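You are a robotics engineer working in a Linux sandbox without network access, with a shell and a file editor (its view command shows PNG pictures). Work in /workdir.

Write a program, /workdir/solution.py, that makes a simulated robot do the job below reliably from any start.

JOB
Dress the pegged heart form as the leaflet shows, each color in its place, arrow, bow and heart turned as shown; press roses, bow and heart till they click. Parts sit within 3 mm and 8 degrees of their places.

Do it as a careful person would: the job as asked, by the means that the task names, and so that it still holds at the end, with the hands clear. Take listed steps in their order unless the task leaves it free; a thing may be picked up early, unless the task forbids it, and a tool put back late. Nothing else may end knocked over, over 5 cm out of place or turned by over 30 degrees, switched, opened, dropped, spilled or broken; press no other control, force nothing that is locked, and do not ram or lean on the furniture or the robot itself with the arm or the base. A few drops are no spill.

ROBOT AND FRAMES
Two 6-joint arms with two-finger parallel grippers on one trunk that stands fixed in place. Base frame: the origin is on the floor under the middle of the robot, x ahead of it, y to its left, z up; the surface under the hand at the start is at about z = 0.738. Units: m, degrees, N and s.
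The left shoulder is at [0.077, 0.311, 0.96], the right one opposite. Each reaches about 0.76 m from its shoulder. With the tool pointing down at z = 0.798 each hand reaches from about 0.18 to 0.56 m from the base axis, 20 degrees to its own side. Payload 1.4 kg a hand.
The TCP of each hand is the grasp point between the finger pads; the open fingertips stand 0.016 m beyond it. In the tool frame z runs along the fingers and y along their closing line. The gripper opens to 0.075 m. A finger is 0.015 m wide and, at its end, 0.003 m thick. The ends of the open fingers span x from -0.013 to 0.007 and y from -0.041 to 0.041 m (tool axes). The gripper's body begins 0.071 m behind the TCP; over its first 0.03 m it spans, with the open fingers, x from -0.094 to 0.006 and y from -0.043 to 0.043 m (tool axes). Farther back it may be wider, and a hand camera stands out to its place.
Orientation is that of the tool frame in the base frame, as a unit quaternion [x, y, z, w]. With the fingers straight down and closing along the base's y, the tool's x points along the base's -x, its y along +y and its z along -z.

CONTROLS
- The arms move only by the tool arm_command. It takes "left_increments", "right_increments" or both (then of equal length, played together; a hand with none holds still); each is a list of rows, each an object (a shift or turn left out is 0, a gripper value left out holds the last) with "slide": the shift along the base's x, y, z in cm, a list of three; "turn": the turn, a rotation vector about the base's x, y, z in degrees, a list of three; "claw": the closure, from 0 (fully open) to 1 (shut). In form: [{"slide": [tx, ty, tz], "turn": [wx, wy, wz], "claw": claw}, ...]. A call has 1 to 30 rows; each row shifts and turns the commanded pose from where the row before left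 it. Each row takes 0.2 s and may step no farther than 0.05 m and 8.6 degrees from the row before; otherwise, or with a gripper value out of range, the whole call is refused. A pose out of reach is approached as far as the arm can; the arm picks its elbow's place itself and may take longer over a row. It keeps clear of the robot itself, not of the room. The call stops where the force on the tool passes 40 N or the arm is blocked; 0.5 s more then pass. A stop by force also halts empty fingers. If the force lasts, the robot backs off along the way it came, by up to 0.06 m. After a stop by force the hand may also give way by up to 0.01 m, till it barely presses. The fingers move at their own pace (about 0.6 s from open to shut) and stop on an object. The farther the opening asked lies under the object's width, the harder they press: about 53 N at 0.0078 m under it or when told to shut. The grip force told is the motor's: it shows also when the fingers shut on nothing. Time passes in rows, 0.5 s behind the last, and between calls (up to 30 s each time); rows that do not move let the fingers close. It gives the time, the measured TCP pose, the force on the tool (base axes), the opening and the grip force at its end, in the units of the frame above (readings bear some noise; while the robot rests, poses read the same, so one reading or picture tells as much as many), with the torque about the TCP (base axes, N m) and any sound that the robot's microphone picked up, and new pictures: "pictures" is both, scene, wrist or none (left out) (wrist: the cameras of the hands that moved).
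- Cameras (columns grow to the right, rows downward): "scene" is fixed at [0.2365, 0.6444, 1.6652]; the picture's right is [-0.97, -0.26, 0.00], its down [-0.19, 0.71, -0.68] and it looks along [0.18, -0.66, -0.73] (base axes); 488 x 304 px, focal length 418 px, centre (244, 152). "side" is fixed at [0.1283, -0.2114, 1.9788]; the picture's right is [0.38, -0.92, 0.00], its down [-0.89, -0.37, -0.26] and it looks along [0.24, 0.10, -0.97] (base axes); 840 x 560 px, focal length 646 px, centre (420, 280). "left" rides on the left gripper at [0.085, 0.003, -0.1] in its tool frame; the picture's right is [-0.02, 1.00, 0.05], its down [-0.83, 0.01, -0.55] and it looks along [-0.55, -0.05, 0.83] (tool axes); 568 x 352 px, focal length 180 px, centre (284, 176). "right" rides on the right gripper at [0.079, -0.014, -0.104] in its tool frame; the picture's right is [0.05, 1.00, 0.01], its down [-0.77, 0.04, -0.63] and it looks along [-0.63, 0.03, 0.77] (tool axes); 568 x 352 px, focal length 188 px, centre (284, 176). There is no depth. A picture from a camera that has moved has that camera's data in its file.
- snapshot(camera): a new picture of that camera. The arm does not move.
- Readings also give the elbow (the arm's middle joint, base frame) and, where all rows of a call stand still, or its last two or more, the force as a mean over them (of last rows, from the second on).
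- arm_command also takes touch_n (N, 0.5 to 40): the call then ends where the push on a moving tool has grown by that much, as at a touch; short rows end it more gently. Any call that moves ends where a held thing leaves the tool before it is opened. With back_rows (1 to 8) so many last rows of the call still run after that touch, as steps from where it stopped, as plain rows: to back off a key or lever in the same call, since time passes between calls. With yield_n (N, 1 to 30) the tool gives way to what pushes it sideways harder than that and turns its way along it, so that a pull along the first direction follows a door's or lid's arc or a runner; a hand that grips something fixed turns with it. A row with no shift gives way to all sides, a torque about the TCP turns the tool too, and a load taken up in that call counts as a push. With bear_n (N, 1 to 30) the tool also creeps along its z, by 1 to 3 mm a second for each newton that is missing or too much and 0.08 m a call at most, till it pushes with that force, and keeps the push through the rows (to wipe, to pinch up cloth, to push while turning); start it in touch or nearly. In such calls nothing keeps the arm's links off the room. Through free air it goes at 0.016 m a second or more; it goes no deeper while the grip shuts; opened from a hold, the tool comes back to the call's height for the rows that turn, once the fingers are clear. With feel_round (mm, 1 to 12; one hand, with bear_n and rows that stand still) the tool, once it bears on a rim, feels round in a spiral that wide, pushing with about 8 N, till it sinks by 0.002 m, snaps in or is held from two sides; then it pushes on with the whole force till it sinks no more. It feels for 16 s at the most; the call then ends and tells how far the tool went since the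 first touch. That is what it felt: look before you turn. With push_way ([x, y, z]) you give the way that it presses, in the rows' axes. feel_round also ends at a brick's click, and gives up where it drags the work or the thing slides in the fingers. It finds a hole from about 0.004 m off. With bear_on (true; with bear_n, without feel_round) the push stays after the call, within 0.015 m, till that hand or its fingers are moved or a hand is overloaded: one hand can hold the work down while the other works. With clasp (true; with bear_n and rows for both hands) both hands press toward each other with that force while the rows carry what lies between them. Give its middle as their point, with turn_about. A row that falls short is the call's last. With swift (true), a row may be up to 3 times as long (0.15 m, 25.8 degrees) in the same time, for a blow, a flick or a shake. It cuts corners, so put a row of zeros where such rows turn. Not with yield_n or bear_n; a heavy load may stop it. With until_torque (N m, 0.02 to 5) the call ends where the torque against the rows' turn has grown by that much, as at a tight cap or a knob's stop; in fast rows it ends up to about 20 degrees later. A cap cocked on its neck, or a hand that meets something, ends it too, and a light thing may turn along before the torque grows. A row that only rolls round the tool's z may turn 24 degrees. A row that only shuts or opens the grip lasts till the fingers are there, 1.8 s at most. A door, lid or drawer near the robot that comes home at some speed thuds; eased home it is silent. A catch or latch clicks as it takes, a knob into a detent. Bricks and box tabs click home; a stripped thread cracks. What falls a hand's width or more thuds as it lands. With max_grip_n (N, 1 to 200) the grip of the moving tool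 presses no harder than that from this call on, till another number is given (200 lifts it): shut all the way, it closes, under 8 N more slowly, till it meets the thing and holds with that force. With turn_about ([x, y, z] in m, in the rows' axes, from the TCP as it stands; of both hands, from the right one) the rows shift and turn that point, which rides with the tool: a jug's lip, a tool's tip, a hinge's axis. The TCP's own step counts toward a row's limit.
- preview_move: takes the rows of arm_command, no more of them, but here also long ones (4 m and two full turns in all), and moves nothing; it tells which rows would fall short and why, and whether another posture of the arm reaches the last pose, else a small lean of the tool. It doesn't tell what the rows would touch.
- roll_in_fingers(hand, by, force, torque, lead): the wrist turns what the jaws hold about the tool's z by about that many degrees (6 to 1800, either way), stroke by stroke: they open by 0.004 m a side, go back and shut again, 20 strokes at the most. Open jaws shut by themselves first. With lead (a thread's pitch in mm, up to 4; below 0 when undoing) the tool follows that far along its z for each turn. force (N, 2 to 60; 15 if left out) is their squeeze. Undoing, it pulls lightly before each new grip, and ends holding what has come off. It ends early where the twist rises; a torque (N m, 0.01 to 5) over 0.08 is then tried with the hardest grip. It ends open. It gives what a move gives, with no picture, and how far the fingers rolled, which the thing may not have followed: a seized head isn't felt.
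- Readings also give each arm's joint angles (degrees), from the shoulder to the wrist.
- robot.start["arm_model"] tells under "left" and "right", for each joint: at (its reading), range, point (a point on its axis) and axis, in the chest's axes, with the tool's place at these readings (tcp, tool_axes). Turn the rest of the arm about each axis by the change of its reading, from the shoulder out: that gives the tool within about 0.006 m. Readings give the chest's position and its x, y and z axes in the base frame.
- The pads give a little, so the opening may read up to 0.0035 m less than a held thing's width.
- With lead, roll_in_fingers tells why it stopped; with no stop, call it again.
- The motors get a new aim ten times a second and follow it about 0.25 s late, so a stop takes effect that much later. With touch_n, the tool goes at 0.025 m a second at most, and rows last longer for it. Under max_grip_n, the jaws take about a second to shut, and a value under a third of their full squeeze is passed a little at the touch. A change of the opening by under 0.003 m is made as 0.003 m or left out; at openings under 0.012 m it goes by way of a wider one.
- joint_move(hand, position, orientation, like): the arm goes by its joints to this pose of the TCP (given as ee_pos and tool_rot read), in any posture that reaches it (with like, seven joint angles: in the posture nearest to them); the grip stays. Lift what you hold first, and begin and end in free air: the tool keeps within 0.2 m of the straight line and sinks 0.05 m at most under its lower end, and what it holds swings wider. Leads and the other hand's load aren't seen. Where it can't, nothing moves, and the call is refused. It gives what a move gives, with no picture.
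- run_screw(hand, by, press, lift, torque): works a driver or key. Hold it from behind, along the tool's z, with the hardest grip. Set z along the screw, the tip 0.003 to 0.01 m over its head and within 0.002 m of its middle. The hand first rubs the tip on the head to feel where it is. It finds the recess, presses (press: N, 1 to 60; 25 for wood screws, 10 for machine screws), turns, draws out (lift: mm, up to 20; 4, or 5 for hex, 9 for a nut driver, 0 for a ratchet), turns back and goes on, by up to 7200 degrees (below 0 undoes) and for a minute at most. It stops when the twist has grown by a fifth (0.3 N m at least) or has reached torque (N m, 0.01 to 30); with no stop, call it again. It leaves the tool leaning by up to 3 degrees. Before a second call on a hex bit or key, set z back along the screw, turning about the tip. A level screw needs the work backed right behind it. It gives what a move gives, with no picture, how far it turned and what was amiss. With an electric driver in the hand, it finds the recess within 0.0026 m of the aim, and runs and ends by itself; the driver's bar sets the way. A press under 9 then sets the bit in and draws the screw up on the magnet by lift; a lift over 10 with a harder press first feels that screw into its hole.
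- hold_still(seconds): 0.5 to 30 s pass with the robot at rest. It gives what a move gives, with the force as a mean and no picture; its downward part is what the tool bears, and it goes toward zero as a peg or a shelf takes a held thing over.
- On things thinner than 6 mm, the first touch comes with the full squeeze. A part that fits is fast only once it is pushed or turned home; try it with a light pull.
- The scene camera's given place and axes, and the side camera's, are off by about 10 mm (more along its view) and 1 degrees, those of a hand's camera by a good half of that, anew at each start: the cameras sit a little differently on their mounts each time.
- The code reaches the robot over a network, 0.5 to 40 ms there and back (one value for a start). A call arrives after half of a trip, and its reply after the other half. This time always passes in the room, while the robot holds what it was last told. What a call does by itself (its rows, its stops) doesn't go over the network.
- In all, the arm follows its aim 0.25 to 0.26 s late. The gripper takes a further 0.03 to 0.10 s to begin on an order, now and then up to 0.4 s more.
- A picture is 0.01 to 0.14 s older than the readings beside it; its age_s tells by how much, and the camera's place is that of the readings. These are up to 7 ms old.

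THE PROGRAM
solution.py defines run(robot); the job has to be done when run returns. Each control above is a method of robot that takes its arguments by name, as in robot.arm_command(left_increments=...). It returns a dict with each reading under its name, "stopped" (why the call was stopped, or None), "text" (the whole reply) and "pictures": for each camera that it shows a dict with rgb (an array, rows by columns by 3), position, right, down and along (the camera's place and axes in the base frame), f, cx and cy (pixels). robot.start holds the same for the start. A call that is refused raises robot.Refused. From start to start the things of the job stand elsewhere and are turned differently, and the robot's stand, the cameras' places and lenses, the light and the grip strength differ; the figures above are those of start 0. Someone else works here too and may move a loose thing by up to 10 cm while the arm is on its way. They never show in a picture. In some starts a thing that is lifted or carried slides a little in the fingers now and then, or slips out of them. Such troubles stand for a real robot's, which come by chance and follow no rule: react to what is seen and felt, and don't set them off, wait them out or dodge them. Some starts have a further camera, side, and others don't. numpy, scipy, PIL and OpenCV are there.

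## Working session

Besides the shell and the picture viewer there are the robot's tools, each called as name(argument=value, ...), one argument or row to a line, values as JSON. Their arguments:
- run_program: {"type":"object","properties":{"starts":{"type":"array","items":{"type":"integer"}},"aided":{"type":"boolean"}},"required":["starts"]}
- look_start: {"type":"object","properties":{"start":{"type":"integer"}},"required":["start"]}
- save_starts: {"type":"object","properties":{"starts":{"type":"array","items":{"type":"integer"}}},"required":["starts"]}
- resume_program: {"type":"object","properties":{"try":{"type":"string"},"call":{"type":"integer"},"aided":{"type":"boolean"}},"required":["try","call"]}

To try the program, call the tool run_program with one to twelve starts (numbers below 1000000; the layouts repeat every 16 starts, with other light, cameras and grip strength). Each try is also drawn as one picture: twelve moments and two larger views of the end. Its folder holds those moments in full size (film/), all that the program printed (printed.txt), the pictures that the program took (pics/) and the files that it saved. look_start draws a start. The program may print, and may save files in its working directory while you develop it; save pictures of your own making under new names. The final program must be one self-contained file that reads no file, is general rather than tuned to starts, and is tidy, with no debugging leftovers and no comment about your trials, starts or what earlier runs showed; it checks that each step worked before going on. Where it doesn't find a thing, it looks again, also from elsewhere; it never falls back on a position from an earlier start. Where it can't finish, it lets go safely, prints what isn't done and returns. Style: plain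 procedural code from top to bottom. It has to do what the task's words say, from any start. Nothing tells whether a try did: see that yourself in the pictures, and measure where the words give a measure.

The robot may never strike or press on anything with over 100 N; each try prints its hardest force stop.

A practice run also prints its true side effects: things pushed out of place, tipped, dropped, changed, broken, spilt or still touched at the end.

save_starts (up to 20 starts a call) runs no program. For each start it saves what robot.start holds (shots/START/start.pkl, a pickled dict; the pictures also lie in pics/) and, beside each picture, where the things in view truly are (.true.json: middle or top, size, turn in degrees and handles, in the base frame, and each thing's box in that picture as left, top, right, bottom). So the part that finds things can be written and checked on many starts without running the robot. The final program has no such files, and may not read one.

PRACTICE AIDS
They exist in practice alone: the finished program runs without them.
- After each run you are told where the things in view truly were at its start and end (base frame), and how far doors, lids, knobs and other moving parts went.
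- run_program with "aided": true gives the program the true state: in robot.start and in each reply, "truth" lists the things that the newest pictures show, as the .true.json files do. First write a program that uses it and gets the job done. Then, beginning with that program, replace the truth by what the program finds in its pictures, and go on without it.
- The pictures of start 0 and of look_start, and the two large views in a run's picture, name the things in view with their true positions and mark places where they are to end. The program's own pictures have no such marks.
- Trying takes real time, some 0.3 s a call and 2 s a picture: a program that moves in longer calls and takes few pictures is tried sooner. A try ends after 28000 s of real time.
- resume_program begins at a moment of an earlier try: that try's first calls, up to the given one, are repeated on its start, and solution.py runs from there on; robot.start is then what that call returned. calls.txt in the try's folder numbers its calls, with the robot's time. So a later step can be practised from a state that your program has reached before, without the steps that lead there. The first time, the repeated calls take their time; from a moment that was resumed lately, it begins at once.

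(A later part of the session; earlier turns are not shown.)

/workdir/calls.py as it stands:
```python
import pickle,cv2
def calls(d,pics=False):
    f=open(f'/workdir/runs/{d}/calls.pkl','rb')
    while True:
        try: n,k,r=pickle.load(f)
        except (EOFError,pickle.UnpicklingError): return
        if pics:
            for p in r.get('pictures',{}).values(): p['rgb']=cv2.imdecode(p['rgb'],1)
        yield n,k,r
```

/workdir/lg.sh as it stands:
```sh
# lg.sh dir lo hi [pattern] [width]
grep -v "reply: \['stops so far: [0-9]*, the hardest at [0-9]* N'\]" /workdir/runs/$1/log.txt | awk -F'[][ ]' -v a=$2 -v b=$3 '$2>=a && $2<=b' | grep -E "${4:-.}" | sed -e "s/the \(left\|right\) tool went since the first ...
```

run_program(
  starts=[334,1603,1610,1608,1606,324,2000,2002,2004,2005,2009,2011],
)

```text
start 334: the program ran to its end; ended at 847 s after 424 calls; force stops 0; side effects: none; picture: runs/032_start334/film.png
truly, at the start (base frame, m): pegged heart form middle [0.41, -0.126, 0.761], turned -90.0 degrees; cupid arrow middle [0.323, -0.493, 0.757], turned -14.0 degrees; pop-on rose middle [0.599, 0.079, 0.765], turned 141.0 degrees; pop-on rose middle [0.559, 0.014, 0.765], turned 18.0 degrees; pop-on rose middle [0.407, 0.114, 0.765], turned -35.0 degrees; pop-on rose middle [0.327, 0.146, 0.765], turned -137.0 degrees; pop-on rose middle [0.578, 0.255, 0.756], turned -14.0 degrees; pop-on rose middle [0.343, 0.245, 0.765], turned 89.0 degrees; pop-on rose middle [0.58, 0.168, 0.765], turned 160.0 degrees; pop-on rose middle [0.411, 0.281, 0.756], turned -78.0 degrees; pop-on rose middle [0.346, 0.061, 0.765], turned -157.0 degrees; pop-on rose middle [0.486, 0.269, 0.756], turned -105.0 degrees; pop-on rose middle [0.645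, 0.229, 0.756], turned -93.0 degrees; ribbon bow middle [0.431, -0.386, 0.755], turned -118.0 degrees; pop-on heart middle [0.251, -0.53, 0.754], turned -127.0 degrees; wreath project board middle [0.396, -0.147, 0.742], turned -98.0 degrees
truly, at the end (base frame, m): pegged heart form middle [0.409, -0.125, 0.761], turned -90.0 degrees; cupid arrow middle [0.416, -0.15, 0.776], turned -66.0 degrees; pop-on rose middle [0.293, -0.125, 0.784], turned 96.0 degrees; pop-on rose middle [0.411, -0.011, 0.784], turned 20.0 degrees; pop-on rose middle [0.41, -0.24, 0.784], turned -80.0 degrees; pop-on rose middle [0.508, -0.225, 0.784], turned -166.0 degrees; pop-on rose middle [0.332, -0.164, 0.784], turned -59.0 degrees; pop-on rose middle [0.332, -0.086, 0.784], turned -46.0 degrees; pop-on rose middle [0.509, -0.026, 0.784], turned 131.0 degrees; pop-on rose middle [0.463, 0.001, 0.784], turned -93.0 degrees; pop-on rose middle [0.525, -0.175, 0.784], turned -156.0 degrees; pop-on rose middle [0.526, -0.077, 0.784], turned -166.0 degrees; pop-on rose middle [0.37, -0.202, 0.784], turned -142.0 degrees; ribbon bow middle [0.491, -0.126, 0.774], turned -90.0 degrees; pop-on heart middle [0.419, -0.153, 0.784], turned -67.0 degrees
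The form is dressed.

start 1603: the program ran to its end; ended at 1416 s after 633 calls; force stops 0; side effects: none; picture: runs/032_start1603/film.png
truly, at the start (base frame, m): pegged heart form middle [0.357, -0.09, 0.764], turned -89.0 degrees; cupid arrow middle [0.283, -0.518, 0.758], turned -34.0 degrees; pop-on rose middle [0.542, 0.274, 0.759], turned -34.0 degrees; pop-on rose middle [0.296, 0.098, 0.768], turned -109.0 degrees; pop-on rose middle [0.296, 0.262, 0.768], turned 160.0 degrees; pop-on rose middle [0.447, 0.167, 0.768], turned -53.0 degrees; pop-on rose middle [0.591, 0.116, 0.759], turned 25.0 degrees; pop-on rose middle [0.465, 0.242, 0.768], turned -117.0 degrees; pop-on rose middle [0.252, 0.171, 0.768], turned -140.0 degrees; pop-on rose middle [0.529, 0.168, 0.768], turned -141.0 degrees; pop-on rose middle [0.387, 0.153, 0.768], turned -63.0 degrees; pop-on rose middle [0.403, 0.36, 0.759], turned 5.0 degrees; pop-on rose middle [0.36, 0.102, 0.768], turned -15.0 degrees; ribbon bow middle [0.365, -0.347, 0.757], turned -123.0 degrees; pop-on heart middle [0.217, -0.338, 0.757], turned 79.0 degrees; wreath project board middle [0.35, -0.109, 0.745], turned -103.0 degrees
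truly, at the end (base frame, m): pegged heart form middle [0.357, -0.09, 0.764], turned -89.0 degrees; cupid arrow middle [0.364, -0.116, 0.78], turned -64.0 degrees; pop-on rose middle [0.361, -0.21, 0.788], turned -94.0 degrees; pop-on rose middle [0.355, 0.031, 0.788], turned -107.0 degrees; pop-on rose middle [0.235, -0.093, 0.788], turned -81.0 degrees; pop-on rose middle [0.277, -0.132, 0.788], turned -89.0 degrees; pop-on rose middle [0.275, -0.051, 0.788], turned -81.0 degrees; pop-on rose middle [0.459, 0.017, 0.788], turned -145.0 degrees; pop-on rose middle [0.464, -0.192, 0.788], turned 163.0 degrees; pop-on rose middle [0.477, -0.035, 0.788], turned 174.0 degrees; pop-on rose middle [0.318, -0.172, 0.788], turned -76.0 degrees; pop-on rose middle [0.409, 0.044, 0.788], turned 152.0 degrees; pop-on rose middle [0.48, -0.138, 0.788], turned -16.0 degrees; ribbon bow middle [0.443, -0.086, 0.778], turned -88.0 degrees; pop-on heart middle [0.368, -0.119, 0.789], turned -64.0 degrees
The form is dressed.

start 1610: the program crashed; ended at 737 s after 363 calls; force stops 0; side effects: rose red is still touched; picture: runs/032_start1610/film.png
truly, at the start (base frame, m): pegged heart form middle [0.374, -0.182, 0.758], turned -67.0 degrees; cupid arrow middle [0.349, -0.509, 0.754], turned -173.0 degrees; pop-on rose middle [0.537, 0.092, 0.753], turned 59.0 degrees; pop-on rose middle [0.52, 0.262, 0.753], turned -67.0 degrees; pop-on rose middle [0.342, 0.014, 0.762], turned 65.0 degrees; pop-on rose middle [0.456, 0.166, 0.762], turned -179.0 degrees; pop-on rose middle [0.425, 0.257, 0.753], turned 62.0 degrees; pop-on rose middle [0.301, 0.099, 0.762], turned -49.0 degrees; pop-on rose middle [0.387, 0.1, 0.762], turned -29.0 degrees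; pop-on rose middle [0.182, -0.031, 0.762], turned -85.0 degrees; pop-on rose middle [0.231, 0.081, 0.762], turned -81.0 degrees; pop-on rose middle [0.285, 0.177, 0.762], turned -100.0 degrees; pop-on rose middle [0.269, 0.002, 0.762], turned 72.0 degrees; ribbon bow middle [0.441, -0.411, 0.752], turned -105.0 degrees; pop-on heart middle [0.326, -0.404, 0.751], turned -98.0 degrees; wreath project board middle [0.355, -0.192, 0.739], turned -85.0 degrees
truly, at the end (base frame, m): pegged heart form middle [0.372, -0.181, 0.758], turned -67.0 degrees; cupid arrow middle [0.349, -0.509, 0.754], turned -173.0 degrees; pop-on rose middle [0.266, -0.226, 0.781], turned 0.0 degrees; pop-on rose middle [0.329, -0.076, 0.781], turned -170.0 degrees; pop-on rose middle [0.418, -0.285, 0.781], turned 6.0 degrees; pop-on rose middle [0.425, -0.051, 0.781], turned 152.0 degrees; pop-on rose middle [0.286, -0.175, 0.781], turned -29.0 degrees; pop-on rose middle [0.502, -0.234, 0.781], turned -62.0 degrees; pop-on rose middle [0.316, -0.246, 0.781], turned -118.0 degrees; pop-on rose middle [0.182, -0.031, 0.762], turned -85.0 degrees; pop-on rose middle [0.367, -0.267, 0.781], turned -130.0 degrees; pop-on rose middle [0.46, -0.091, 0.781], turned 140.0 degrees; pop-on rose middle [0.497, -0.181, 0.781], turned 87.0 degrees; ribbon bow middle [0.441, -0.411, 0.752], turned -105.0 degrees; pop-on heart middle [0.326, -0.404, 0.751], turned -98.0 degrees; wreath project board middle [0.355, -0.192, 0.739], turned -85.0 degrees
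Traceback (most recent call last):
  File "solution.py", line 2094, in run
    attempt(world, dress_form)
    ~~~~~~~^^^^^^^^^^^^^^^^^^^
  File "solution.py", line 2081, in attempt
    action(world, *arguments)
    ~~~~~~^^^^^^^^^^^^^^^^^^^
  File "solution.py", line 2064, in dress_form
    work_on(world, steps[0])
    ~~~~~~~^^^^^^^^^^^^^^^^^
  File "solution.py", line 2014, in work_on
    make_way(world, parts, target)
    ~~~~~~~~^^^^^^^^^^^^^^^^^^^^^^
  File "solution.py", line 1983, in make_way
    return relay(world, move)
  File "solution.py", line 1973, in relay
    if pick(world, move):
       ~~~~^^^^^^^^^^^^^
  File "solution.py", line 1797, in pick
    steer(arm, np.eye(4), tool, lever, (3 if part["kind"] == "rose" else 1.6) * MM)
    ~~~~~^^^^^^^^^^^^^^^^^^^^^^^^^^^^^^^^^^^^^^^^^^^^^^^^^^^^^^^^^^^^^^^^^^^^^^^^^^
  File "solution.py", line 427, in steer
    note("steered", _, misses)  #D
                       ^^^^^^
UnboundLocalError: cannot access local variable 'misses' where it is not associated with a value

start 1608: the program ran to its end; ended at 1224 s after 542 calls; force stops 0; side effects: none; picture: runs/032_start1608/film.png
truly, at the start (base frame, m): pegged heart form middle [0.491, 0.018, 0.767], turned -46.0 degrees; cupid arrow middle [0.651, -0.314, 0.763], turned 42.0 degrees; pop-on rose middle [0.325, 0.244, 0.771], turned 23.0 degrees; pop-on rose middle [0.586, 0.499, 0.762], turned 129.0 degrees; pop-on rose middle [0.191, 0.282, 0.771], turned -170.0 degrees; pop-on rose middle [0.24, 0.217, 0.771], turned -21.0 degrees; pop-on rose middle [0.308, 0.17, 0.771], turned -161.0 degrees; pop-on rose middle [0.267, 0.12, 0.771], turned -36.0 degrees; pop-on rose middle [0.437, 0.274, 0.771], turned 74.0 degrees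; pop-on rose middle [0.332, 0.32, 0.771], turned -150.0 degrees; pop-on rose middle [0.322, 0.432, 0.762], turned -146.0 degrees; pop-on rose middle [0.496, 0.413, 0.762], turned -56.0 degrees; pop-on rose middle [0.255, 0.331, 0.771], turned -20.0 degrees; ribbon bow middle [0.661, -0.145, 0.761], turned -80.0 degrees; pop-on heart middle [0.473, -0.213, 0.76], turned -28.0 degrees; wreath project board middle [0.483, 0.021, 0.748], turned -60.0 degrees
truly, at the end (base frame, m): pegged heart form middle [0.491, 0.018, 0.767], turned -47.0 degrees; cupid arrow middle [0.514, 0.004, 0.783], turned -22.0 degrees; pop-on rose middle [0.574, -0.069, 0.792], turned -23.0 degrees; pop-on rose middle [0.408, 0.106, 0.792], turned 53.0 degrees; pop-on rose middle [0.402, -0.066, 0.792], turned 179.0 degrees; pop-on rose middle [0.403, -0.009, 0.792], turned -22.0 degrees; pop-on rose middle [0.639, 0.014, 0.792], turned 152.0 degrees; pop-on rose middle [0.459, -0.068, 0.792], turned -109.0 degrees; pop-on rose middle [0.494, 0.166, 0.792], turned 75.0 degrees; pop-on rose middle [0.544, 0.14, 0.792], turned -162.0 degrees; pop-on rose middle [0.517, -0.069, 0.792], turned -134.0 degrees; pop-on rose middle [0.615, 0.065, 0.792], turned -113.0 degrees; pop-on rose middle [0.44, 0.153, 0.792], turned 88.0 degrees; ribbon bow middle [0.553, 0.079, 0.781], turned -46.0 degrees; pop-on heart middle [0.518, 0.004, 0.792], turned -24.0 degrees
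The form is dressed.

start 1606: the program crashed; ended at 2256 s after 1001 calls; force stops 1, the hardest at 40 N; side effects: none; picture: runs/032_start1606/film.png
truly, at the start (base frame, m): pegged heart form middle [0.503, -0.092, 0.757], turned -75.0 degrees; cupid arrow middle [0.619, -0.456, 0.752], turned 53.0 degrees; pop-on rose middle [0.467, 0.15, 0.761], turned -2.0 degrees; pop-on rose middle [0.522, 0.286, 0.761], turned -122.0 degrees; pop-on rose middle [0.504, 0.335, 0.753], turned 4.0 degrees; pop-on rose middle [0.62, 0.196, 0.753], turned 35.0 degrees; pop-on rose middle [0.377, 0.213, 0.761], turned 85.0 degrees; pop-on rose middle [0.545, 0.193, 0.761], turned -83.0 degrees; pop-on rose middle [0.279, 0.147, 0.761], turned 130.0 degrees; pop-on rose middle [0.448, 0.236, 0.761], turned -73.0 degrees; pop-on rose middle [0.549, 0.131, 0.761], turned -121.0 degrees; pop-on rose middle [0.427, 0.099, 0.761], turned 108.0 degrees; pop-on rose middle [0.252, 0.262, 0.753], turned -66.0 degrees; ribbon bow middle [0.608, -0.3, 0.75], turned -97.0 degrees; pop-on heart middle [0.406, -0.295, 0.749], turned -1.0 degrees; wreath project board middle [0.49, -0.103, 0.737], turned -77.0 degrees
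truly, at the end (base frame, m): pegged heart form middle [0.476, -0.09, 0.757], turned -75.0 degrees; cupid arrow middle [0.49, -0.114, 0.773], turned -51.0 degrees; pop-on rose middle [0.509, -0.212, 0.782], turned -44.0 degrees; pop-on rose middle [0.445, 0.033, 0.782], turned -107.0 degrees; pop-on rose middle [0.352, -0.123, 0.782], turned -56.0 degrees; pop-on rose middle [0.554, 0.045, 0.782], turned 18.0 degrees; pop-on rose middle [0.404, -0.153, 0.782], turned 42.0 degrees; pop-on rose middle [0.382, -0.071, 0.782], turned -112.0 degrees; pop-on rose middle [0.611, -0.168, 0.782], turned 86.0 degrees; pop-on rose middle [0.497, 0.06, 0.782], turned -56.0 degrees; pop-on rose middle [0.586, -0.005, 0.782], turned -152.0 degrees; pop-on rose middle [0.456, -0.184, 0.782], turned 18.0 degrees; pop-on rose middle [0.614, -0.11, 0.782], turned -82.0 degrees; ribbon bow middle [0.617, -0.3, 0.75], turned -118.0 degrees; pop-on heart middle [0.407, -0.293, 0.749], turned -1.0 degrees; wreath project board middle [0.491, -0.102, 0.737], turned -77.0 degrees
Trying again: the bow does not go home
Trying again: stopped in row 4 (right hand): the force on the tool passed its limit at 40 N (the readings are from after the stop); the commanded pose is now the measured one
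Traceback (most recent call last):
  File "solution.py", line 2094, in run
    attempt(world, dress_form)
    ~~~~~~~^^^^^^^^^^^^^^^^^^^
  File "solution.py", line 2081, in attempt
    action(world, *arguments)
    ~~~~~~^^^^^^^^^^^^^^^^^^^
  File "solution.py", line 2057, in dress_form
    take_stock(world)
    ~~~~~~~~~~^^^^^^^
  File "solution.py", line 1438, in take_stock
    views = survey(world)
  File "solution.py", line 1002, in survey
    views += take_pictures(world, arm, poses)
             ~~~~~~~~~~~~~^^^^^^^^^^^^^^^^^^^
  File "solution.py", line 963, in take_pictures
    travel(world, arm, poses.pop(nearest), OPENING, rest=3, picture=True)
    ~~~~~~^^^^^^^^^^^^^^^^^^^^^^^^^^^^^^^^^^^^^^^^^^^^^^^^^^^^^^^^^^^^^^^
  File "solution.py", line 550, in travel
    reset_aim(arm)
    ~~~~~~~~~^^^^^
  File "solution.py", line 350, in reset_aim
    take_readings(arm, arm["robot"].joint_move(hand=arm["name"], position=pose[:3, 3].tolist(), like=arm["angles"],
                       ~~~~~~~~~~~~~~~~~~~~~~~^^^^^^^^^^^^^^^^^^^^^^^^^^^^^^^^^^^^^^^^^^^^^^^^^^^^^^^^^^^^^^^^^^^^^
  File "solution.py", line 2113, in f
    if _time.time()-_T0>_LIMIT[0] or s.n>1000: raise TimeoutError('watchdog')
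                                               ^^^^^^^^^^^^^^^^^^^^^^^^^^^^^^
TimeoutError: watchdog

start 324: the program ran to its end; ended at 958 s after 459 calls; force stops 0; side effects: none; picture: runs/032_start324/film.png
truly, at the start (base frame, m): pegged heart form middle [0.383, -0.168, 0.759], turned -99.0 degrees; cupid arrow middle [0.306, -0.48, 0.754], turned 177.0 degrees; pop-on rose middle [0.298, 0.181, 0.763], turned -164.0 degrees; pop-on rose middle [0.311, 0.098, 0.763], turned -157.0 degrees; pop-on rose middle [0.606, 0.081, 0.754], turned 179.0 degrees; pop-on rose middle [0.295, 0.032, 0.763], turned -16.0 degrees; pop-on rose middle [0.536, 0.125, 0.763], turned -146.0 degrees; pop-on rose middle [0.358, 0.008, 0.763], turned -175.0 degrees; pop-on rose middle [0.384, 0.089, 0.763], turned -85.0 degrees; pop-on rose middle [0.516, 0.059, 0.763], turned 162.0 degrees; pop-on rose middle [0.476, 0.11, 0.763], turned 87.0 degrees; pop-on rose middle [0.583, 0.196, 0.754], turned -26.0 degrees; pop-on rose middle [0.431, 0.026, 0.763], turned 90.0 degrees; ribbon bow middle [0.478, -0.625, 0.744], turned -32.0 degrees; pop-on heart middle [0.257, -0.421, 0.752], turned -30.0 degrees; wreath project board middle [0.365, -0.172, 0.74], turned -100.0 degrees
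truly, at the end (base frame, m): pegged heart form middle [0.383, -0.168, 0.759], turned -99.0 degrees; cupid arrow middle [0.385, -0.192, 0.773], turned -74.0 degrees; pop-on rose middle [0.4, -0.058, 0.781], turned 169.0 degrees; pop-on rose middle [0.367, -0.279, 0.781], turned 115.0 degrees; pop-on rose middle [0.271, -0.151, 0.781], turned 135.0 degrees; pop-on rose middle [0.493, -0.087, 0.781], turned -106.0 degrees; pop-on rose middle [0.314, -0.12, 0.781], turned 96.0 degrees; pop-on rose middle [0.303, -0.194, 0.781], turned 173.0 degrees; pop-on rose middle [0.464, -0.278, 0.781], turned -116.0 degrees; pop-on rose middle [0.502, -0.138, 0.781], turned -151.0 degrees; pop-on rose middle [0.334, -0.237, 0.781], turned 41.0 degrees; pop-on rose middle [0.452, -0.054, 0.781], turned -40.0 degrees; pop-on rose middle [0.487, -0.232, 0.781], turned 103.0 degrees; ribbon bow middle [0.461, -0.181, 0.771], turned -98.0 degrees; pop-on heart middle [0.388, -0.196, 0.782], turned -75.0 degrees; wreath project board middle [0.365, -0.172, 0.74], turned -100.0 degrees
The form is dressed.

start 2000: the program ran to its end; ended at 907 s after 457 calls; force stops 0; side effects: none; picture: runs/032_start2000/film.png
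truly, at the start (base frame, m): pegged heart form middle [0.439, -0.225, 0.761], turned -104.0 degrees; cupid arrow middle [0.414, -0.603, 0.757], turned -45.0 degrees; pop-on rose middle [0.673, 0.02, 0.757], turned -16.0 degrees; pop-on rose middle [0.517, 0.12, 0.765], turned 49.0 degrees; pop-on rose middle [0.466, 0.075, 0.765], turned -39.0 degrees; pop-on rose middle [0.307, -0.019, 0.765], turned 101.0 degrees; pop-on rose middle [0.58, 0.139, 0.765], turned 92.0 degrees; pop-on rose middle [0.509, 0.004, 0.765], turned 112.0 degrees; pop-on rose middle [0.447, 0.154, 0.765], turned -172.0 degrees; pop-on rose middle [0.367, 0.056, 0.765], turned -142.0 degrees; pop-on rose middle [0.469, 0.23, 0.757], turned -117.0 degrees; pop-on rose middle [0.568, -0.017, 0.765], turned -125.0 degrees; pop-on rose middle [0.376, 0.142, 0.765], turned -144.0 degrees; ribbon bow middle [0.468, -0.448, 0.755], turned -119.0 degrees; pop-on heart middle [0.368, -0.436, 0.754], turned 29.0 degrees; wreath project board middle [0.436, -0.215, 0.743], turned -99.0 degrees
truly, at the end (base frame, m): pegged heart form middle [0.438, -0.225, 0.761], turned -104.0 degrees; cupid arrow middle [0.438, -0.25, 0.776], turned -80.0 degrees; pop-on rose middle [0.326, -0.197, 0.784], turned -61.0 degrees; pop-on rose middle [0.467, -0.115, 0.784], turned 31.0 degrees; pop-on rose middle [0.411, -0.336, 0.784], turned -113.0 degrees; pop-on rose middle [0.51, -0.346, 0.784], turned 73.0 degrees; pop-on rose middle [0.354, -0.243, 0.784], turned 46.0 degrees; pop-on rose middle [0.559, -0.153, 0.784], turned 114.0 degrees; pop-on rose middle [0.373, -0.169, 0.784], turned 170.0 degrees; pop-on rose middle [0.538, -0.301, 0.784], turned -143.0 degrees; pop-on rose middle [0.521, -0.116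, 0.784], turned -149.0 degrees; pop-on rose middle [0.382, -0.29, 0.784], turned 161.0 degrees; pop-on rose middle [0.562, -0.207, 0.784], turned -114.0 degrees; ribbon bow middle [0.516, -0.246, 0.774], turned -104.0 degrees; pop-on heart middle [0.441, -0.254, 0.784], turned -80.0 degrees; wreath project board middle [0.436, -0.214, 0.743], turned -99.0 degrees
The form is dressed.

start 2002: the program ran to its end; ended at 902 s after 450 calls; force stops 0; side effects: none; picture: runs/032_start2002/film.png
truly, at the start (base frame, m): pegged heart form middle [0.451, -0.314, 0.763], turned -99.0 degrees; cupid arrow middle [0.409, -0.663, 0.758], turned -176.0 degrees; pop-on rose middle [0.422, -0.034, 0.767], turned -70.0 degrees; pop-on rose middle [0.553, 0.107, 0.758], turned 170.0 degrees; pop-on rose middle [0.377, 0.088, 0.767], turned -112.0 degrees; pop-on rose middle [0.374, 0.012, 0.767], turned -35.0 degrees; pop-on rose middle [0.637, 0.082, 0.758], turned -11.0 degrees; pop-on rose middle [0.644, 0.034, 0.767], turned -62.0 degrees; pop-on rose middle [0.502, 0.037, 0.767], turned -155.0 degrees; pop-on rose middle [0.34, -0.094, 0.767], turned 65.0 degrees; pop-on rose middle [0.568, -0.038, 0.767], turned 137.0 degrees; pop-on rose middle [0.433, 0.038, 0.767], turned 146.0 degrees; pop-on rose middle [0.506, -0.083, 0.767], turned 133.0 degrees; ribbon bow middle [0.485, -0.543, 0.756], turned -117.0 degrees; pop-on heart middle [0.36, -0.495, 0.755], turned -82.0 degrees; wreath project board middle [0.445, -0.308, 0.743], turned -97.0 degrees
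truly, at the end (base frame, m): pegged heart form middle [0.449, -0.313, 0.763], turned -99.0 degrees; cupid arrow middle [0.452, -0.339, 0.778], turned -74.0 degrees; pop-on rose middle [0.468, -0.196, 0.787], turned -100.0 degrees; pop-on rose middle [0.33, -0.295, 0.787], turned 141.0 degrees; pop-on rose middle [0.432, -0.431, 0.787], turned 175.0 degrees; pop-on rose middle [0.536, -0.431, 0.787], turned -62.0 degrees; pop-on rose middle [0.364, -0.341, 0.787], turned -87.0 degrees; pop-on rose middle [0.376, -0.262, 0.787], turned -78.0 degrees; pop-on rose middle [0.567, -0.227, 0.787], turned 160.0 degrees; pop-on rose middle [0.397, -0.387, 0.787], turned -24.0 degrees; pop-on rose middle [0.523, -0.192, 0.787], turned 93.0 degrees; pop-on rose middle [0.561, -0.381, 0.787], turned 150.0 degrees; pop-on rose middle [0.576, -0.281, 0.787], turned 60.0 degrees; ribbon bow middle [0.532, -0.327, 0.776], turned -100.0 degrees; pop-on heart middle [0.455, -0.342, 0.787], turned -75.0 degrees; wreath project board middle [0.445, -0.308, 0.743], turned -97.0 degrees
The form is dressed.

start 2004: the program ran to its end; ended at 825 s after 404 calls; force stops 0; side effects: none; picture: runs/032_start2004/film.png
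truly, at the start (base frame, m): pegged heart form middle [0.383, -0.168, 0.759], turned -99.0 degrees; cupid arrow middle [0.306, -0.48, 0.754], turned 177.0 degrees; pop-on rose middle [0.298, 0.181, 0.763], turned -164.0 degrees; pop-on rose middle [0.311, 0.098, 0.763], turned -157.0 degrees; pop-on rose middle [0.606, 0.081, 0.754], turned 179.0 degrees; pop-on rose middle [0.295, 0.032, 0.763], turned -16.0 degrees; pop-on rose middle [0.536, 0.125, 0.763], turned -146.0 degrees; pop-on rose middle [0.358, 0.008, 0.763], turned -175.0 degrees; pop-on rose middle [0.384, 0.089, 0.763], turned -85.0 degrees; pop-on rose middle [0.516, 0.059, 0.763], turned 162.0 degrees; pop-on rose middle [0.476, 0.11, 0.763], turned 87.0 degrees; pop-on rose middle [0.583, 0.196, 0.754], turned -26.0 degrees; pop-on rose middle [0.431, 0.026, 0.763], turned 90.0 degrees; ribbon bow middle [0.478, -0.625, 0.744], turned -32.0 degrees; pop-on heart middle [0.257, -0.421, 0.752], turned -30.0 degrees; wreath project board middle [0.365, -0.172, 0.74], turned -100.0 degrees
truly, at the end (base frame, m): pegged heart form middle [0.382, -0.169, 0.759], turned -98.0 degrees; cupid arrow middle [0.385, -0.193, 0.773], turned -74.0 degrees; pop-on rose middle [0.399, -0.058, 0.781], turned 156.0 degrees; pop-on rose middle [0.367, -0.279, 0.781], turned 109.0 degrees; pop-on rose middle [0.27, -0.152, 0.781], turned 135.0 degrees; pop-on rose middle [0.492, -0.087, 0.781], turned -105.0 degrees; pop-on rose middle [0.313, -0.12, 0.781], turned 96.0 degrees; pop-on rose middle [0.302, -0.195, 0.781], turned 172.0 degrees; pop-on rose middle [0.464, -0.279, 0.781], turned -115.0 degrees; pop-on rose middle [0.501, -0.138, 0.781], turned -154.0 degrees; pop-on rose middle [0.334, -0.237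, 0.781], turned 44.0 degrees; pop-on rose middle [0.451, -0.055, 0.781], turned -40.0 degrees; pop-on rose middle [0.487, -0.232, 0.781], turned 106.0 degrees; ribbon bow middle [0.46, -0.181, 0.771], turned -99.0 degrees; pop-on heart middle [0.388, -0.197, 0.782], turned -75.0 degrees; wreath project board middle [0.365, -0.172, 0.74], turned -100.0 degrees
The form is dressed.

start 2005: the program ran to its end; ended at 838 s after 425 calls; force stops 0; side effects: none; picture: runs/032_start2005/film.png
truly, at the start (base frame, m): pegged heart form middle [0.467, -0.125, 0.762], turned -91.0 degrees; cupid arrow middle [0.568, -0.507, 0.758], turned -151.0 degrees; pop-on rose middle [0.373, 0.176, 0.766], turned -155.0 degrees; pop-on rose middle [0.626, 0.074, 0.766], turned 64.0 degrees; pop-on rose middle [0.581, 0.243, 0.766], turned -132.0 degrees; pop-on rose middle [0.437, 0.073, 0.766], turned 70.0 degrees; pop-on rose middle [0.611, 0.195, 0.766], turned 30.0 degrees; pop-on rose middle [0.503, 0.146, 0.766], turned -11.0 degrees; pop-on rose middle [0.387, 0.288, 0.757], turned -132.0 degrees; pop-on rose middle [0.361, 0.091, 0.766], turned -58.0 degrees; pop-on rose middle [0.656, 0.289, 0.757], turned 81.0 degrees; pop-on rose middle [0.462, 0.204, 0.766], turned 44.0 degrees; pop-on rose middle [0.326, 0.208, 0.766], turned 156.0 degrees; ribbon bow middle [0.568, -0.348, 0.756], turned -107.0 degrees; pop-on heart middle [0.472, -0.325, 0.755], turned 176.0 degrees; wreath project board middle [0.488, -0.122, 0.743], turned -87.0 degrees
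truly, at the end (base frame, m): pegged heart form middle [0.466, -0.124, 0.762], turned -91.0 degrees; cupid arrow middle [0.472, -0.15, 0.777], turned -67.0 degrees; pop-on rose middle [0.465, -0.24, 0.786], turned 105.0 degrees; pop-on rose middle [0.349, -0.122, 0.786], turned 17.0 degrees; pop-on rose middle [0.47, -0.008, 0.786], turned -98.0 degrees; pop-on rose middle [0.565, -0.227, 0.786], turned 54.0 degrees; pop-on rose middle [0.569, -0.026, 0.786], turned 16.0 degrees; pop-on rose middle [0.387, -0.162, 0.786], turned -24.0 degrees; pop-on rose middle [0.389, -0.083, 0.786], turned -118.0 degrees; pop-on rose middle [0.583, -0.176, 0.786], turned -54.0 degrees; pop-on rose middle [0.523, 0.002, 0.786], turned 64.0 degrees; pop-on rose middle [0.425, -0.202, 0.786], turned 15.0 degrees; pop-on rose middle [0.585, -0.078, 0.786], turned 170.0 degrees; ribbon bow middle [0.548, -0.128, 0.775], turned -91.0 degrees; pop-on heart middle [0.476, -0.153, 0.786], turned -67.0 degrees
The form is dressed.

start 2009: the program ran to its end; ended at 949 s after 473 calls; force stops 1, the hardest at 40 N; side effects: none; picture: runs/032_start2009/film.png
truly, at the start (base frame, m): pegged heart form middle [0.347, -0.33, 0.754], turned -99.0 degrees; cupid arrow middle [0.304, -0.731, 0.746], turned -29.0 degrees; pop-on rose middle [0.431, -0.038, 0.758], turned -77.0 degrees; pop-on rose middle [0.237, -0.109, 0.758], turned -124.0 degrees; pop-on rose middle [0.345, -0.123, 0.758], turned 39.0 degrees; pop-on rose middle [0.528, -0.129, 0.758], turned -122.0 degrees; pop-on rose middle [0.358, 0.118, 0.75], turned -83.0 degrees; pop-on rose middle [0.427, 0.05, 0.758], turned -6.0 degrees; pop-on rose middle [0.251, 0.032, 0.758], turned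 -141.0 degrees; pop-on rose middle [0.438, -0.155, 0.758], turned -157.0 degrees; pop-on rose middle [0.317, -0.046, 0.758], turned 70.0 degrees; pop-on rose middle [0.535, 0.01, 0.758], turned 45.0 degrees; pop-on rose middle [0.331, 0.051, 0.758], turned 96.0 degrees; ribbon bow middle [0.388, -0.537, 0.748], turned -118.0 degrees; pop-on heart middle [0.306, -0.573, 0.747], turned -85.0 degrees; wreath project board middle [0.348, -0.312, 0.735], turned -98.0 degrees
truly, at the end (base frame, m): pegged heart form middle [0.345, -0.33, 0.754], turned -99.0 degrees; cupid arrow middle [0.348, -0.355, 0.769], turned -74.0 degrees; pop-on rose middle [0.328, -0.446, 0.778], turned -137.0 degrees; pop-on rose middle [0.227, -0.312, 0.778], turned -122.0 degrees; pop-on rose middle [0.364, -0.214, 0.778], turned 27.0 degrees; pop-on rose middle [0.43, -0.446, 0.778], turned -121.0 degrees; pop-on rose middle [0.272, -0.279, 0.778], turned -85.0 degrees; pop-on rose middle [0.461, -0.244, 0.778], turned -83.0 degrees; pop-on rose middle [0.261, -0.357, 0.778], turned 71.0 degrees; pop-on rose middle [0.294, -0.402, 0.778], turned 99.0 degrees; pop-on rose middle [0.47, -0.298, 0.778], turned -49.0 degrees; pop-on rose middle [0.418, -0.21, 0.778], turned 1.0 degrees; pop-on rose middle [0.455, -0.397, 0.778], turned 81.0 degrees; ribbon bow middle [0.427, -0.343, 0.767], turned -99.0 degrees; pop-on heart middle [0.351, -0.359, 0.778], turned -75.0 degrees; wreath project board middle [0.348, -0.312, 0.735], turned -98.0 degrees
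The form is dressed.

start 2011: the program ran to its end; ended at 1969 s after 875 calls; force stops 0; side effects: none; picture: runs/032_start2011/film.png
truly, at the start (base frame, m): pegged heart form middle [0.472, -0.129, 0.766], turned -80.0 degrees; cupid arrow middle [0.588, -0.518, 0.762], turned 165.0 degrees; pop-on rose middle [0.547, 0.093, 0.77], turned -21.0 degrees; pop-on rose middle [0.479, 0.168, 0.77], turned 84.0 degrees; pop-on rose middle [0.372, 0.082, 0.77], turned -87.0 degrees; pop-on rose middle [0.231, 0.131, 0.77], turned -127.0 degrees; pop-on rose middle [0.52, 0.263, 0.77], turned -143.0 degrees; pop-on rose middle [0.413, 0.158, 0.77], turned 78.0 degrees; pop-on rose middle [0.249, 0.276, 0.761], turned 119.0 degrees; pop-on rose middle [0.35, 0.003, 0.77], turned 1.0 degrees; pop-on rose middle [0.582, 0.2, 0.761], turned -102.0 degrees; pop-on rose middle [0.333, 0.245, 0.761], turned -80.0 degrees; pop-on rose middle [0.423, 0.246, 0.77], turned 46.0 degrees; ribbon bow middle [0.592, -0.347, 0.76], turned -96.0 degrees; pop-on heart middle [0.466, -0.412, 0.758], turned 4.0 degrees; wreath project board middle [0.471, -0.146, 0.747], turned -76.0 degrees
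truly, at the end (base frame, m): pegged heart form middle [0.471, -0.129, 0.766], turned -80.0 degrees; cupid arrow middle [0.482, -0.152, 0.781], turned -55.0 degrees; pop-on rose middle [0.352, -0.15, 0.79], turned -49.0 degrees; pop-on rose middle [0.451, -0.011, 0.79], turned 95.0 degrees; pop-on rose middle [0.493, -0.246, 0.79], turned -147.0 degrees; pop-on rose middle [0.399, -0.183, 0.79], turned 113.0 degrees; pop-on rose middle [0.554, -0.008, 0.79], turned -162.0 degrees; pop-on rose middle [0.591, -0.212, 0.79], turned 66.0 degrees; pop-on rose middle [0.385, -0.104, 0.79], turned -65.0 degrees; pop-on rose middle [0.599, -0.157, 0.79], turned 17.0 degrees; pop-on rose middle [0.581, -0.057, 0.79], turned -145.0 degrees; pop-on rose middle [0.446, -0.215, 0.79], turned -164.0 degrees; pop-on rose middle [0.502, 0.01, 0.79], turned 67.0 degrees; ribbon bow middle [0.553, -0.115, 0.78], turned -80.0 degrees; pop-on heart middle [0.486, -0.155, 0.79], turned -56.0 degrees
Trying again: the fingers did not close on the cream rose
Trying again: the hand does not get to the cream rose
Trying again: the fingers did not close on the cream rose
Trying again: the hand does not get to the cream rose
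The form is dressed.
```

```bash
cd /workdir && cat sm.py | head -30; python3 sm.py 032_start1610 | tail -8; ./lg.sh 032_start1610 340 400 . 170
```

```text
import sys,re
# per-move summary
for d in sys.argv[1:]:
    out=[];cur=None
    for l in open(f'/workdir/runs/{d}/log.txt'):
        m=re.match(r'\[(\d+) (\d+)\] (.*)',l)
        if not m: continue
        n,t,x=m.groups()
        if x.startswith('====='):
            w=x.split();out.append(f"\n{n}:"*0+f" |{n} "+(w[1][0] if w[1] not in('relay','slide') else w[1]+' '+w[2][0])+('' if w[1]=='slide' else re.search(r' ([LR]) ',x).group(1)+x[x.rindex('='):])+' ')
        elif x.startswith('dab'): out.append('.')
        elif x.startswith('pressed'): out.append('p'+x.split()[1]+('!' if x.endswith('True') else ''))
        elif x.startswith('felt'): out.append('F'+('!' if x.endswith('1') else ''))
        elif x.startswith('GONE'): out.append('GONE')
        elif x.startswith('drawn'): out.append('D')
        elif x.startswith('MISHAP'): out.append(' <'+x[7:50]+'>')
        elif x.startswith('mounted arrow 1'): out.append('m'+x.split('[')[1].split(']')[0])
        elif 'out of reach' in x: out.append('o')
        elif 'stopped in row' in x and 'force' in x: out.append('S')
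    print(d,re.sub(r'\.{6,}',lambda m:f'.x{len(m.group())}',''.join(out))[:1500])
032_start1610  |90 rR=0.9 ..p12! |116 rL=1.4 .x9p19! |145 rL=1.8 ...p12! |172 cR=1.0 .p19! |194 cL=0.8 .p12! |217 cR=1.5 .p19! |238 cL=1.5 .p19! |258 pR=1.4 .x9p12! |290 pR=1.6 .x6p19! |314 pR=7.1  |314 relay pL=1.5 [26.27  3.15] 0.0  |330 pR=1.0 ..p19! |356 relay pL=6.5 [26.74 13.02] 0.0 
[340 686] grip [-0.12 -1.06 -0.17] 1.1076 [ 2.02 0.53 -1.73 0. 0.03 0. ] 0.6234 slide 0.3164 0.0413 
[340 686] form [-1.57 -0.69 -1.34 -0.22 0.3 -0.07] 0.8984
[341 688] grip [-0. -0.59 -0.05] 0.956 [ 0.12 -0.01 -0.2 0. -0.02 -0. ] 0.5 slide 0.0859 0.0413 
[341 688] form [-0.5 -0.02 -1.09 -0.05 0.42 -0.05] 0.8291
[341 688] before [-3.8 1.49 7.22 0.01 0.84 0.53]
[349 699] steered 7 [0. 0.37 0. 1.58 0.17 0. ]
[350 701] dab [-0.69 0.1 ] [-0.59 1.37 0.12] 9.4
[351 703] dab [-0.55 -0.32] [-0.91 -0.16 -6.69] 0.8
[353 706] reply: ['heard: snap']
[353 706] pressed 19 [ 0.7 -0.9 13.4] -5.0513 True
[356 710] mounted pink rose 1 [0.] 0.8403
[356 710] ===== relay pink rose [17.3 -3.24] L tilt-25>-25 roll50>-3 =6.5 [26.74 13.02] 0.0
[360 731] sight [ 0.71 0.68 -0.01] 0.9987 [1.09 0.66 2.51 0.01] 0.575
[361 734] sight [-0.15 -1.1 0.01] 0.996 [-0.25 -0.95 2.05 -0.6 ] 0.7159
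[362 736] sight [-1.43 -1.77 -0.04] 0.9295 [-2.25 -1.79 0.66 -0.4 ] 0.6842
[362 736] down [23.2 -0.07 9.81 -1.14 -2.52 3.55]
[362 736] BLOCKED [2.8 4.5 9.2]
```

```bash
cd /workdir && python3 sm.py 032_start2011 | cut -c1-170; cat q16.py q61.py q62.py
```

```text
032_start2011  |90 rR=0.6 .p19! |111 rL=1.0 .x6p12! |140 rL=1.0 ..p19! |159 cR=1.3 .p12! |178 cL=1.4 ....p12! |200 cR=1.6 ..p12! |242 relay cL=6.3 [28.85 15.81] 87.0  <th
import sys
from calls import *
from m import mont
d=sys.argv[1];want=[int(x) for x in sys.argv[2:]];ims=[]
for i,(n,k,r) in enumerate(calls(d)):
    if i in want:
        for p in r['pictures'].values():
            im=cv2.imdecode(p['rgb'],1)[::-1,::-1].copy();cv2.putText(im,str(i),(5,20),0,.6,(255,255,0));ims.append(im)
    if i>max(want): break
mont(ims,min(3,len(ims)),'v/m.png')
from rp import *
d,lo,hi=sys.argv[1],int(sys.argv[2]),int(sys.argv[3])
for i,(n,k,r) in enumerate(calls(d)):
    if i>hi: break
    if i>=lo and 'refused' not in r:
        h=k.get('hand') or ('left' if 'left_increments' in k else 'right' if 'right_increments' in k else None)
        if h: print(i,n[:5],h,np.round(r[h+'_ee_pos'],4),r[h+'_ft_force'],r[h+'_torque'],r[h+'_joint angles'],r[h+'_gripper_width'])
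from rp import *
np.set_printoptions(precision=4,suppress=True)
d,lo,hi=sys.argv[1],int(sys.argv[2]),int(sys.argv[3])
for i,w,k,r,v in replay(d,lo,hi,only=()):
    h=k.get('hand') or ('left' if 'left_increments' in k else 'right')
    a=w['arms'][h];B=obstacles(w,a);balls=arm_balls(a,a['joints'],a['width'])
    g=gaps_to(B,balls);o=np.argsort(g)[:4]
    s=''
    for b in o:
        gs=np.array([gaps_to([B[b]],balls[[j]])[0] for j in range(len(balls))]);j=gs.argmin()
        c=inv(np.vstack([B[b][:12].reshape(3,4),[0,0,0,1]]))[:3,3]
        s+=f"\n    blk{b} at {np.round(c,3)} gap {g[b]/MM:.0f} ball{j} tool {np.round(carry(inv(a['pose']),balls[j,:3])/MM)} r{balls[j,3]/MM:.0f} w {np.round(balls[j,:3],3)}"
    print(i,h,np.round(a['pose'][:3,3],4).tolist(),r[h+'_ft_force'],s)
```

```bash
cd /workdir && python3 q61.py 032_start1610 359 363; python3 q62.py 032_start1610 360 362; rm -f v/m.png; python3 q16.py 032_start1610 360 361 362; python3 sm.py 032_start2011; cat rp.py
```

```text
359 joint left [0.26 0.5  0.99] [0.1, -0.8, -0.6] [-0.03, 0.02, -0.02] [-44.8, 9.4, 0.0, 92.8, 74.6, 90.9, -2.4] 0.0732
360 arm_c left [ 0.23 -0.04  0.82] [-1.2, 1.3, -0.5] [0.02, -0.05, -0.02] [51.6, 49.5, 0.0, 77.9, 65.5, 72.2, 44.8] 0.0613
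361 arm_c left [ 0.2  -0.04  0.79] [-0.6, -1.0, -1.3] [0.03, -0.01, 0.0] [54.1, 48.9, 0.0, 86.3, 57.7, 71.6, 47.6] 0.0613
362 arm_c left [ 0.2  -0.04  0.79] [2.8, 4.5, 9.2] [-0.41, -0.89, 0.55] [55.1, 46.5, 0.0, 91.3, 50.6, 71.7, 51.2] 0.061
363 arm_c left [ 0.2  -0.04  0.79] [0.7, 1.3, 3.8] [-0.22, -0.47, 0.25] [54.9, 46.4, 0.0, 91.3, 50.6, 71.9, 51.3] 0.061
360 left [0.2293, -0.0303, 0.8238] [-1.2, 1.3, -0.5] 
    blk72 at [ 0.319 -0.074  0.785] gap 33 ball88 tool [-93. -56. -55.] r0 w [ 0.337 -0.086  0.835]
    blk73 at [ 0.319 -0.074  0.791] gap 34 ball88 tool [-93. -56. -55.] r0 w [ 0.337 -0.086  0.835]
    blk74 at [ 0.319 -0.074  0.793] gap 37 ball88 tool [-93. -56. -55.] r0 w [ 0.337 -0.086  0.835]
    blk101 at [ 0.173 -0.032  0.774] gap 44 ball50 tool [  9. -32.  17.] r0 w [ 0.214 -0.062  0.812]
361 left [0.203, -0.0272, 0.7957] [-0.6, -1.0, -1.3] 
    blk72 at [ 0.319 -0.074  0.785] gap 4 ball88 tool [-93. -56. -56.] r0 w [ 0.311 -0.083  0.806]
    blk73 at [ 0.319 -0.074  0.791] gap 5 ball88 tool [-93. -56. -56.] r0 w [ 0.311 -0.083  0.806]
    blk74 at [ 0.319 -0.074  0.793] gap 8 ball88 tool [-93. -56. -56.] r0 w [ 0.311 -0.083  0.806]
    blk101 at [ 0.173 -0.032  0.774] gap 10 ball50 tool [  9. -32.  16.] r0 w [ 0.188 -0.059  0.785]
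362 left [0.1988, -0.0346, 0.7881] [2.8, 4.5, 9.2] 
    blk73 at [ 0.319 -0.074  0.791] gap 4 ball78 tool [-93. -31. -56.] r0 w [ 0.307 -0.061  0.805]
    blk72 at [ 0.319 -0.074  0.785] gap 5 ball88 tool [-93. -55. -56.] r0 w [ 0.308 -0.085  0.806]
    blk101 at [ 0.173 -0.032  0.774] gap 7 ball0 tool [ 9. 30. 16.] r0 w [ 0.183 -0.006  0.776]
    blk74 at [ 0.319 -0.074  0.793] gap 7 ball78 tool [-93. -31. -56.] r0 w [ 0.307 -0.061  0.805]
032_start2011  |90 rR=0.6 .p19! |111 rL=1.0 .x6p12! |140 rL=1.0 ..p19! |159 cR=1.3 .p12! |178 cL=1.4 ....p12! |200 cR=1.6 ..p12! |242 relay cL=6.3 [28.85 15.81] 87.0  <the fingers did not close on the cream rose> |318 relay cL=6.3 [30.93 17.9 ] 87.0  <the hand does not get to the cream rose> |392 relay cL=6.6 [32.4  18.77] 87.0  <the fingers did not close on the cream rose> |466 relay cL=8.5 [32.8  18.29] 87.0  <the hand does not get to the cream rose> |540 relay cR=8.1 [ 40.21 -29.49] 90.0  |568 relay cR=16.4 [34.07 12.56] 98.0  |598 relay cR=4.2 [40.55  4.97] 0.0  |630 cR=0.7 .p19! |652 pR=2.2 ...p19! |675 pL=4.6 .x6p12! |707 pR=2.2 .x6p12! |738 pL=1.3 ...p19! |762 aR=3.7 Fm2.15 |783 bR=13.9  |783 relay bR=11.1 [ 58.82 -44.1 ] 0.0  |801 bR=5.9 ....p12! |831 hR=0.8 .x13p19!
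from W import *
from calls import calls
import re
def replay(d,lo=0,hi=10**9,only=None):
    "yields i, world (last saved), call args, reply, view"
    ws=sorted(int(f.split('/w')[-1][:-4]) for f in glob.glob(f'/workdir/runs/{d}/w*.pkl'));w=None
    first=int(re.match(r'\[(\d+)',open(f'/workdir/runs/{d}/log.txt').readline()).group(1));off=first if first>50 and 'found arrow' not in open(f'/workdir/runs/{d}/log.txt').readline() else 0
    for i,(n,k,r) in enumerate(calls(d)):
        i+=off
        if i>hi: return
        v=None
        if w is not None and 'text' in r:
            for h,a in w['arms'].items():
                if h+'_increments' in k or k.get('hand')==h:
                    want=i>=lo and h in r['pictures'] and (only is None or i in only)
                    if want: r['pictures'][h]['rgb']=cv2.imdecode(r['pictures'][h]['rgb'],1)
                    take_readings(a,r)
                    if want: v=look(a)
            if i>=lo: yield i,w,k,r,v
        if i in ws and (i>=max([x for x in ws if x<lo],default=0)): w=pickle.load(open(f'/workdir/runs/{d}/w{i}.pkl','rb'))
def log(d): return [(int(m.group(1)),m.group(2)) for m in (re.match(r'\[(\d+) \d+\] (.*)',l) for l in open(f'/workdir/runs/{d}/log.txt')) if m]
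```

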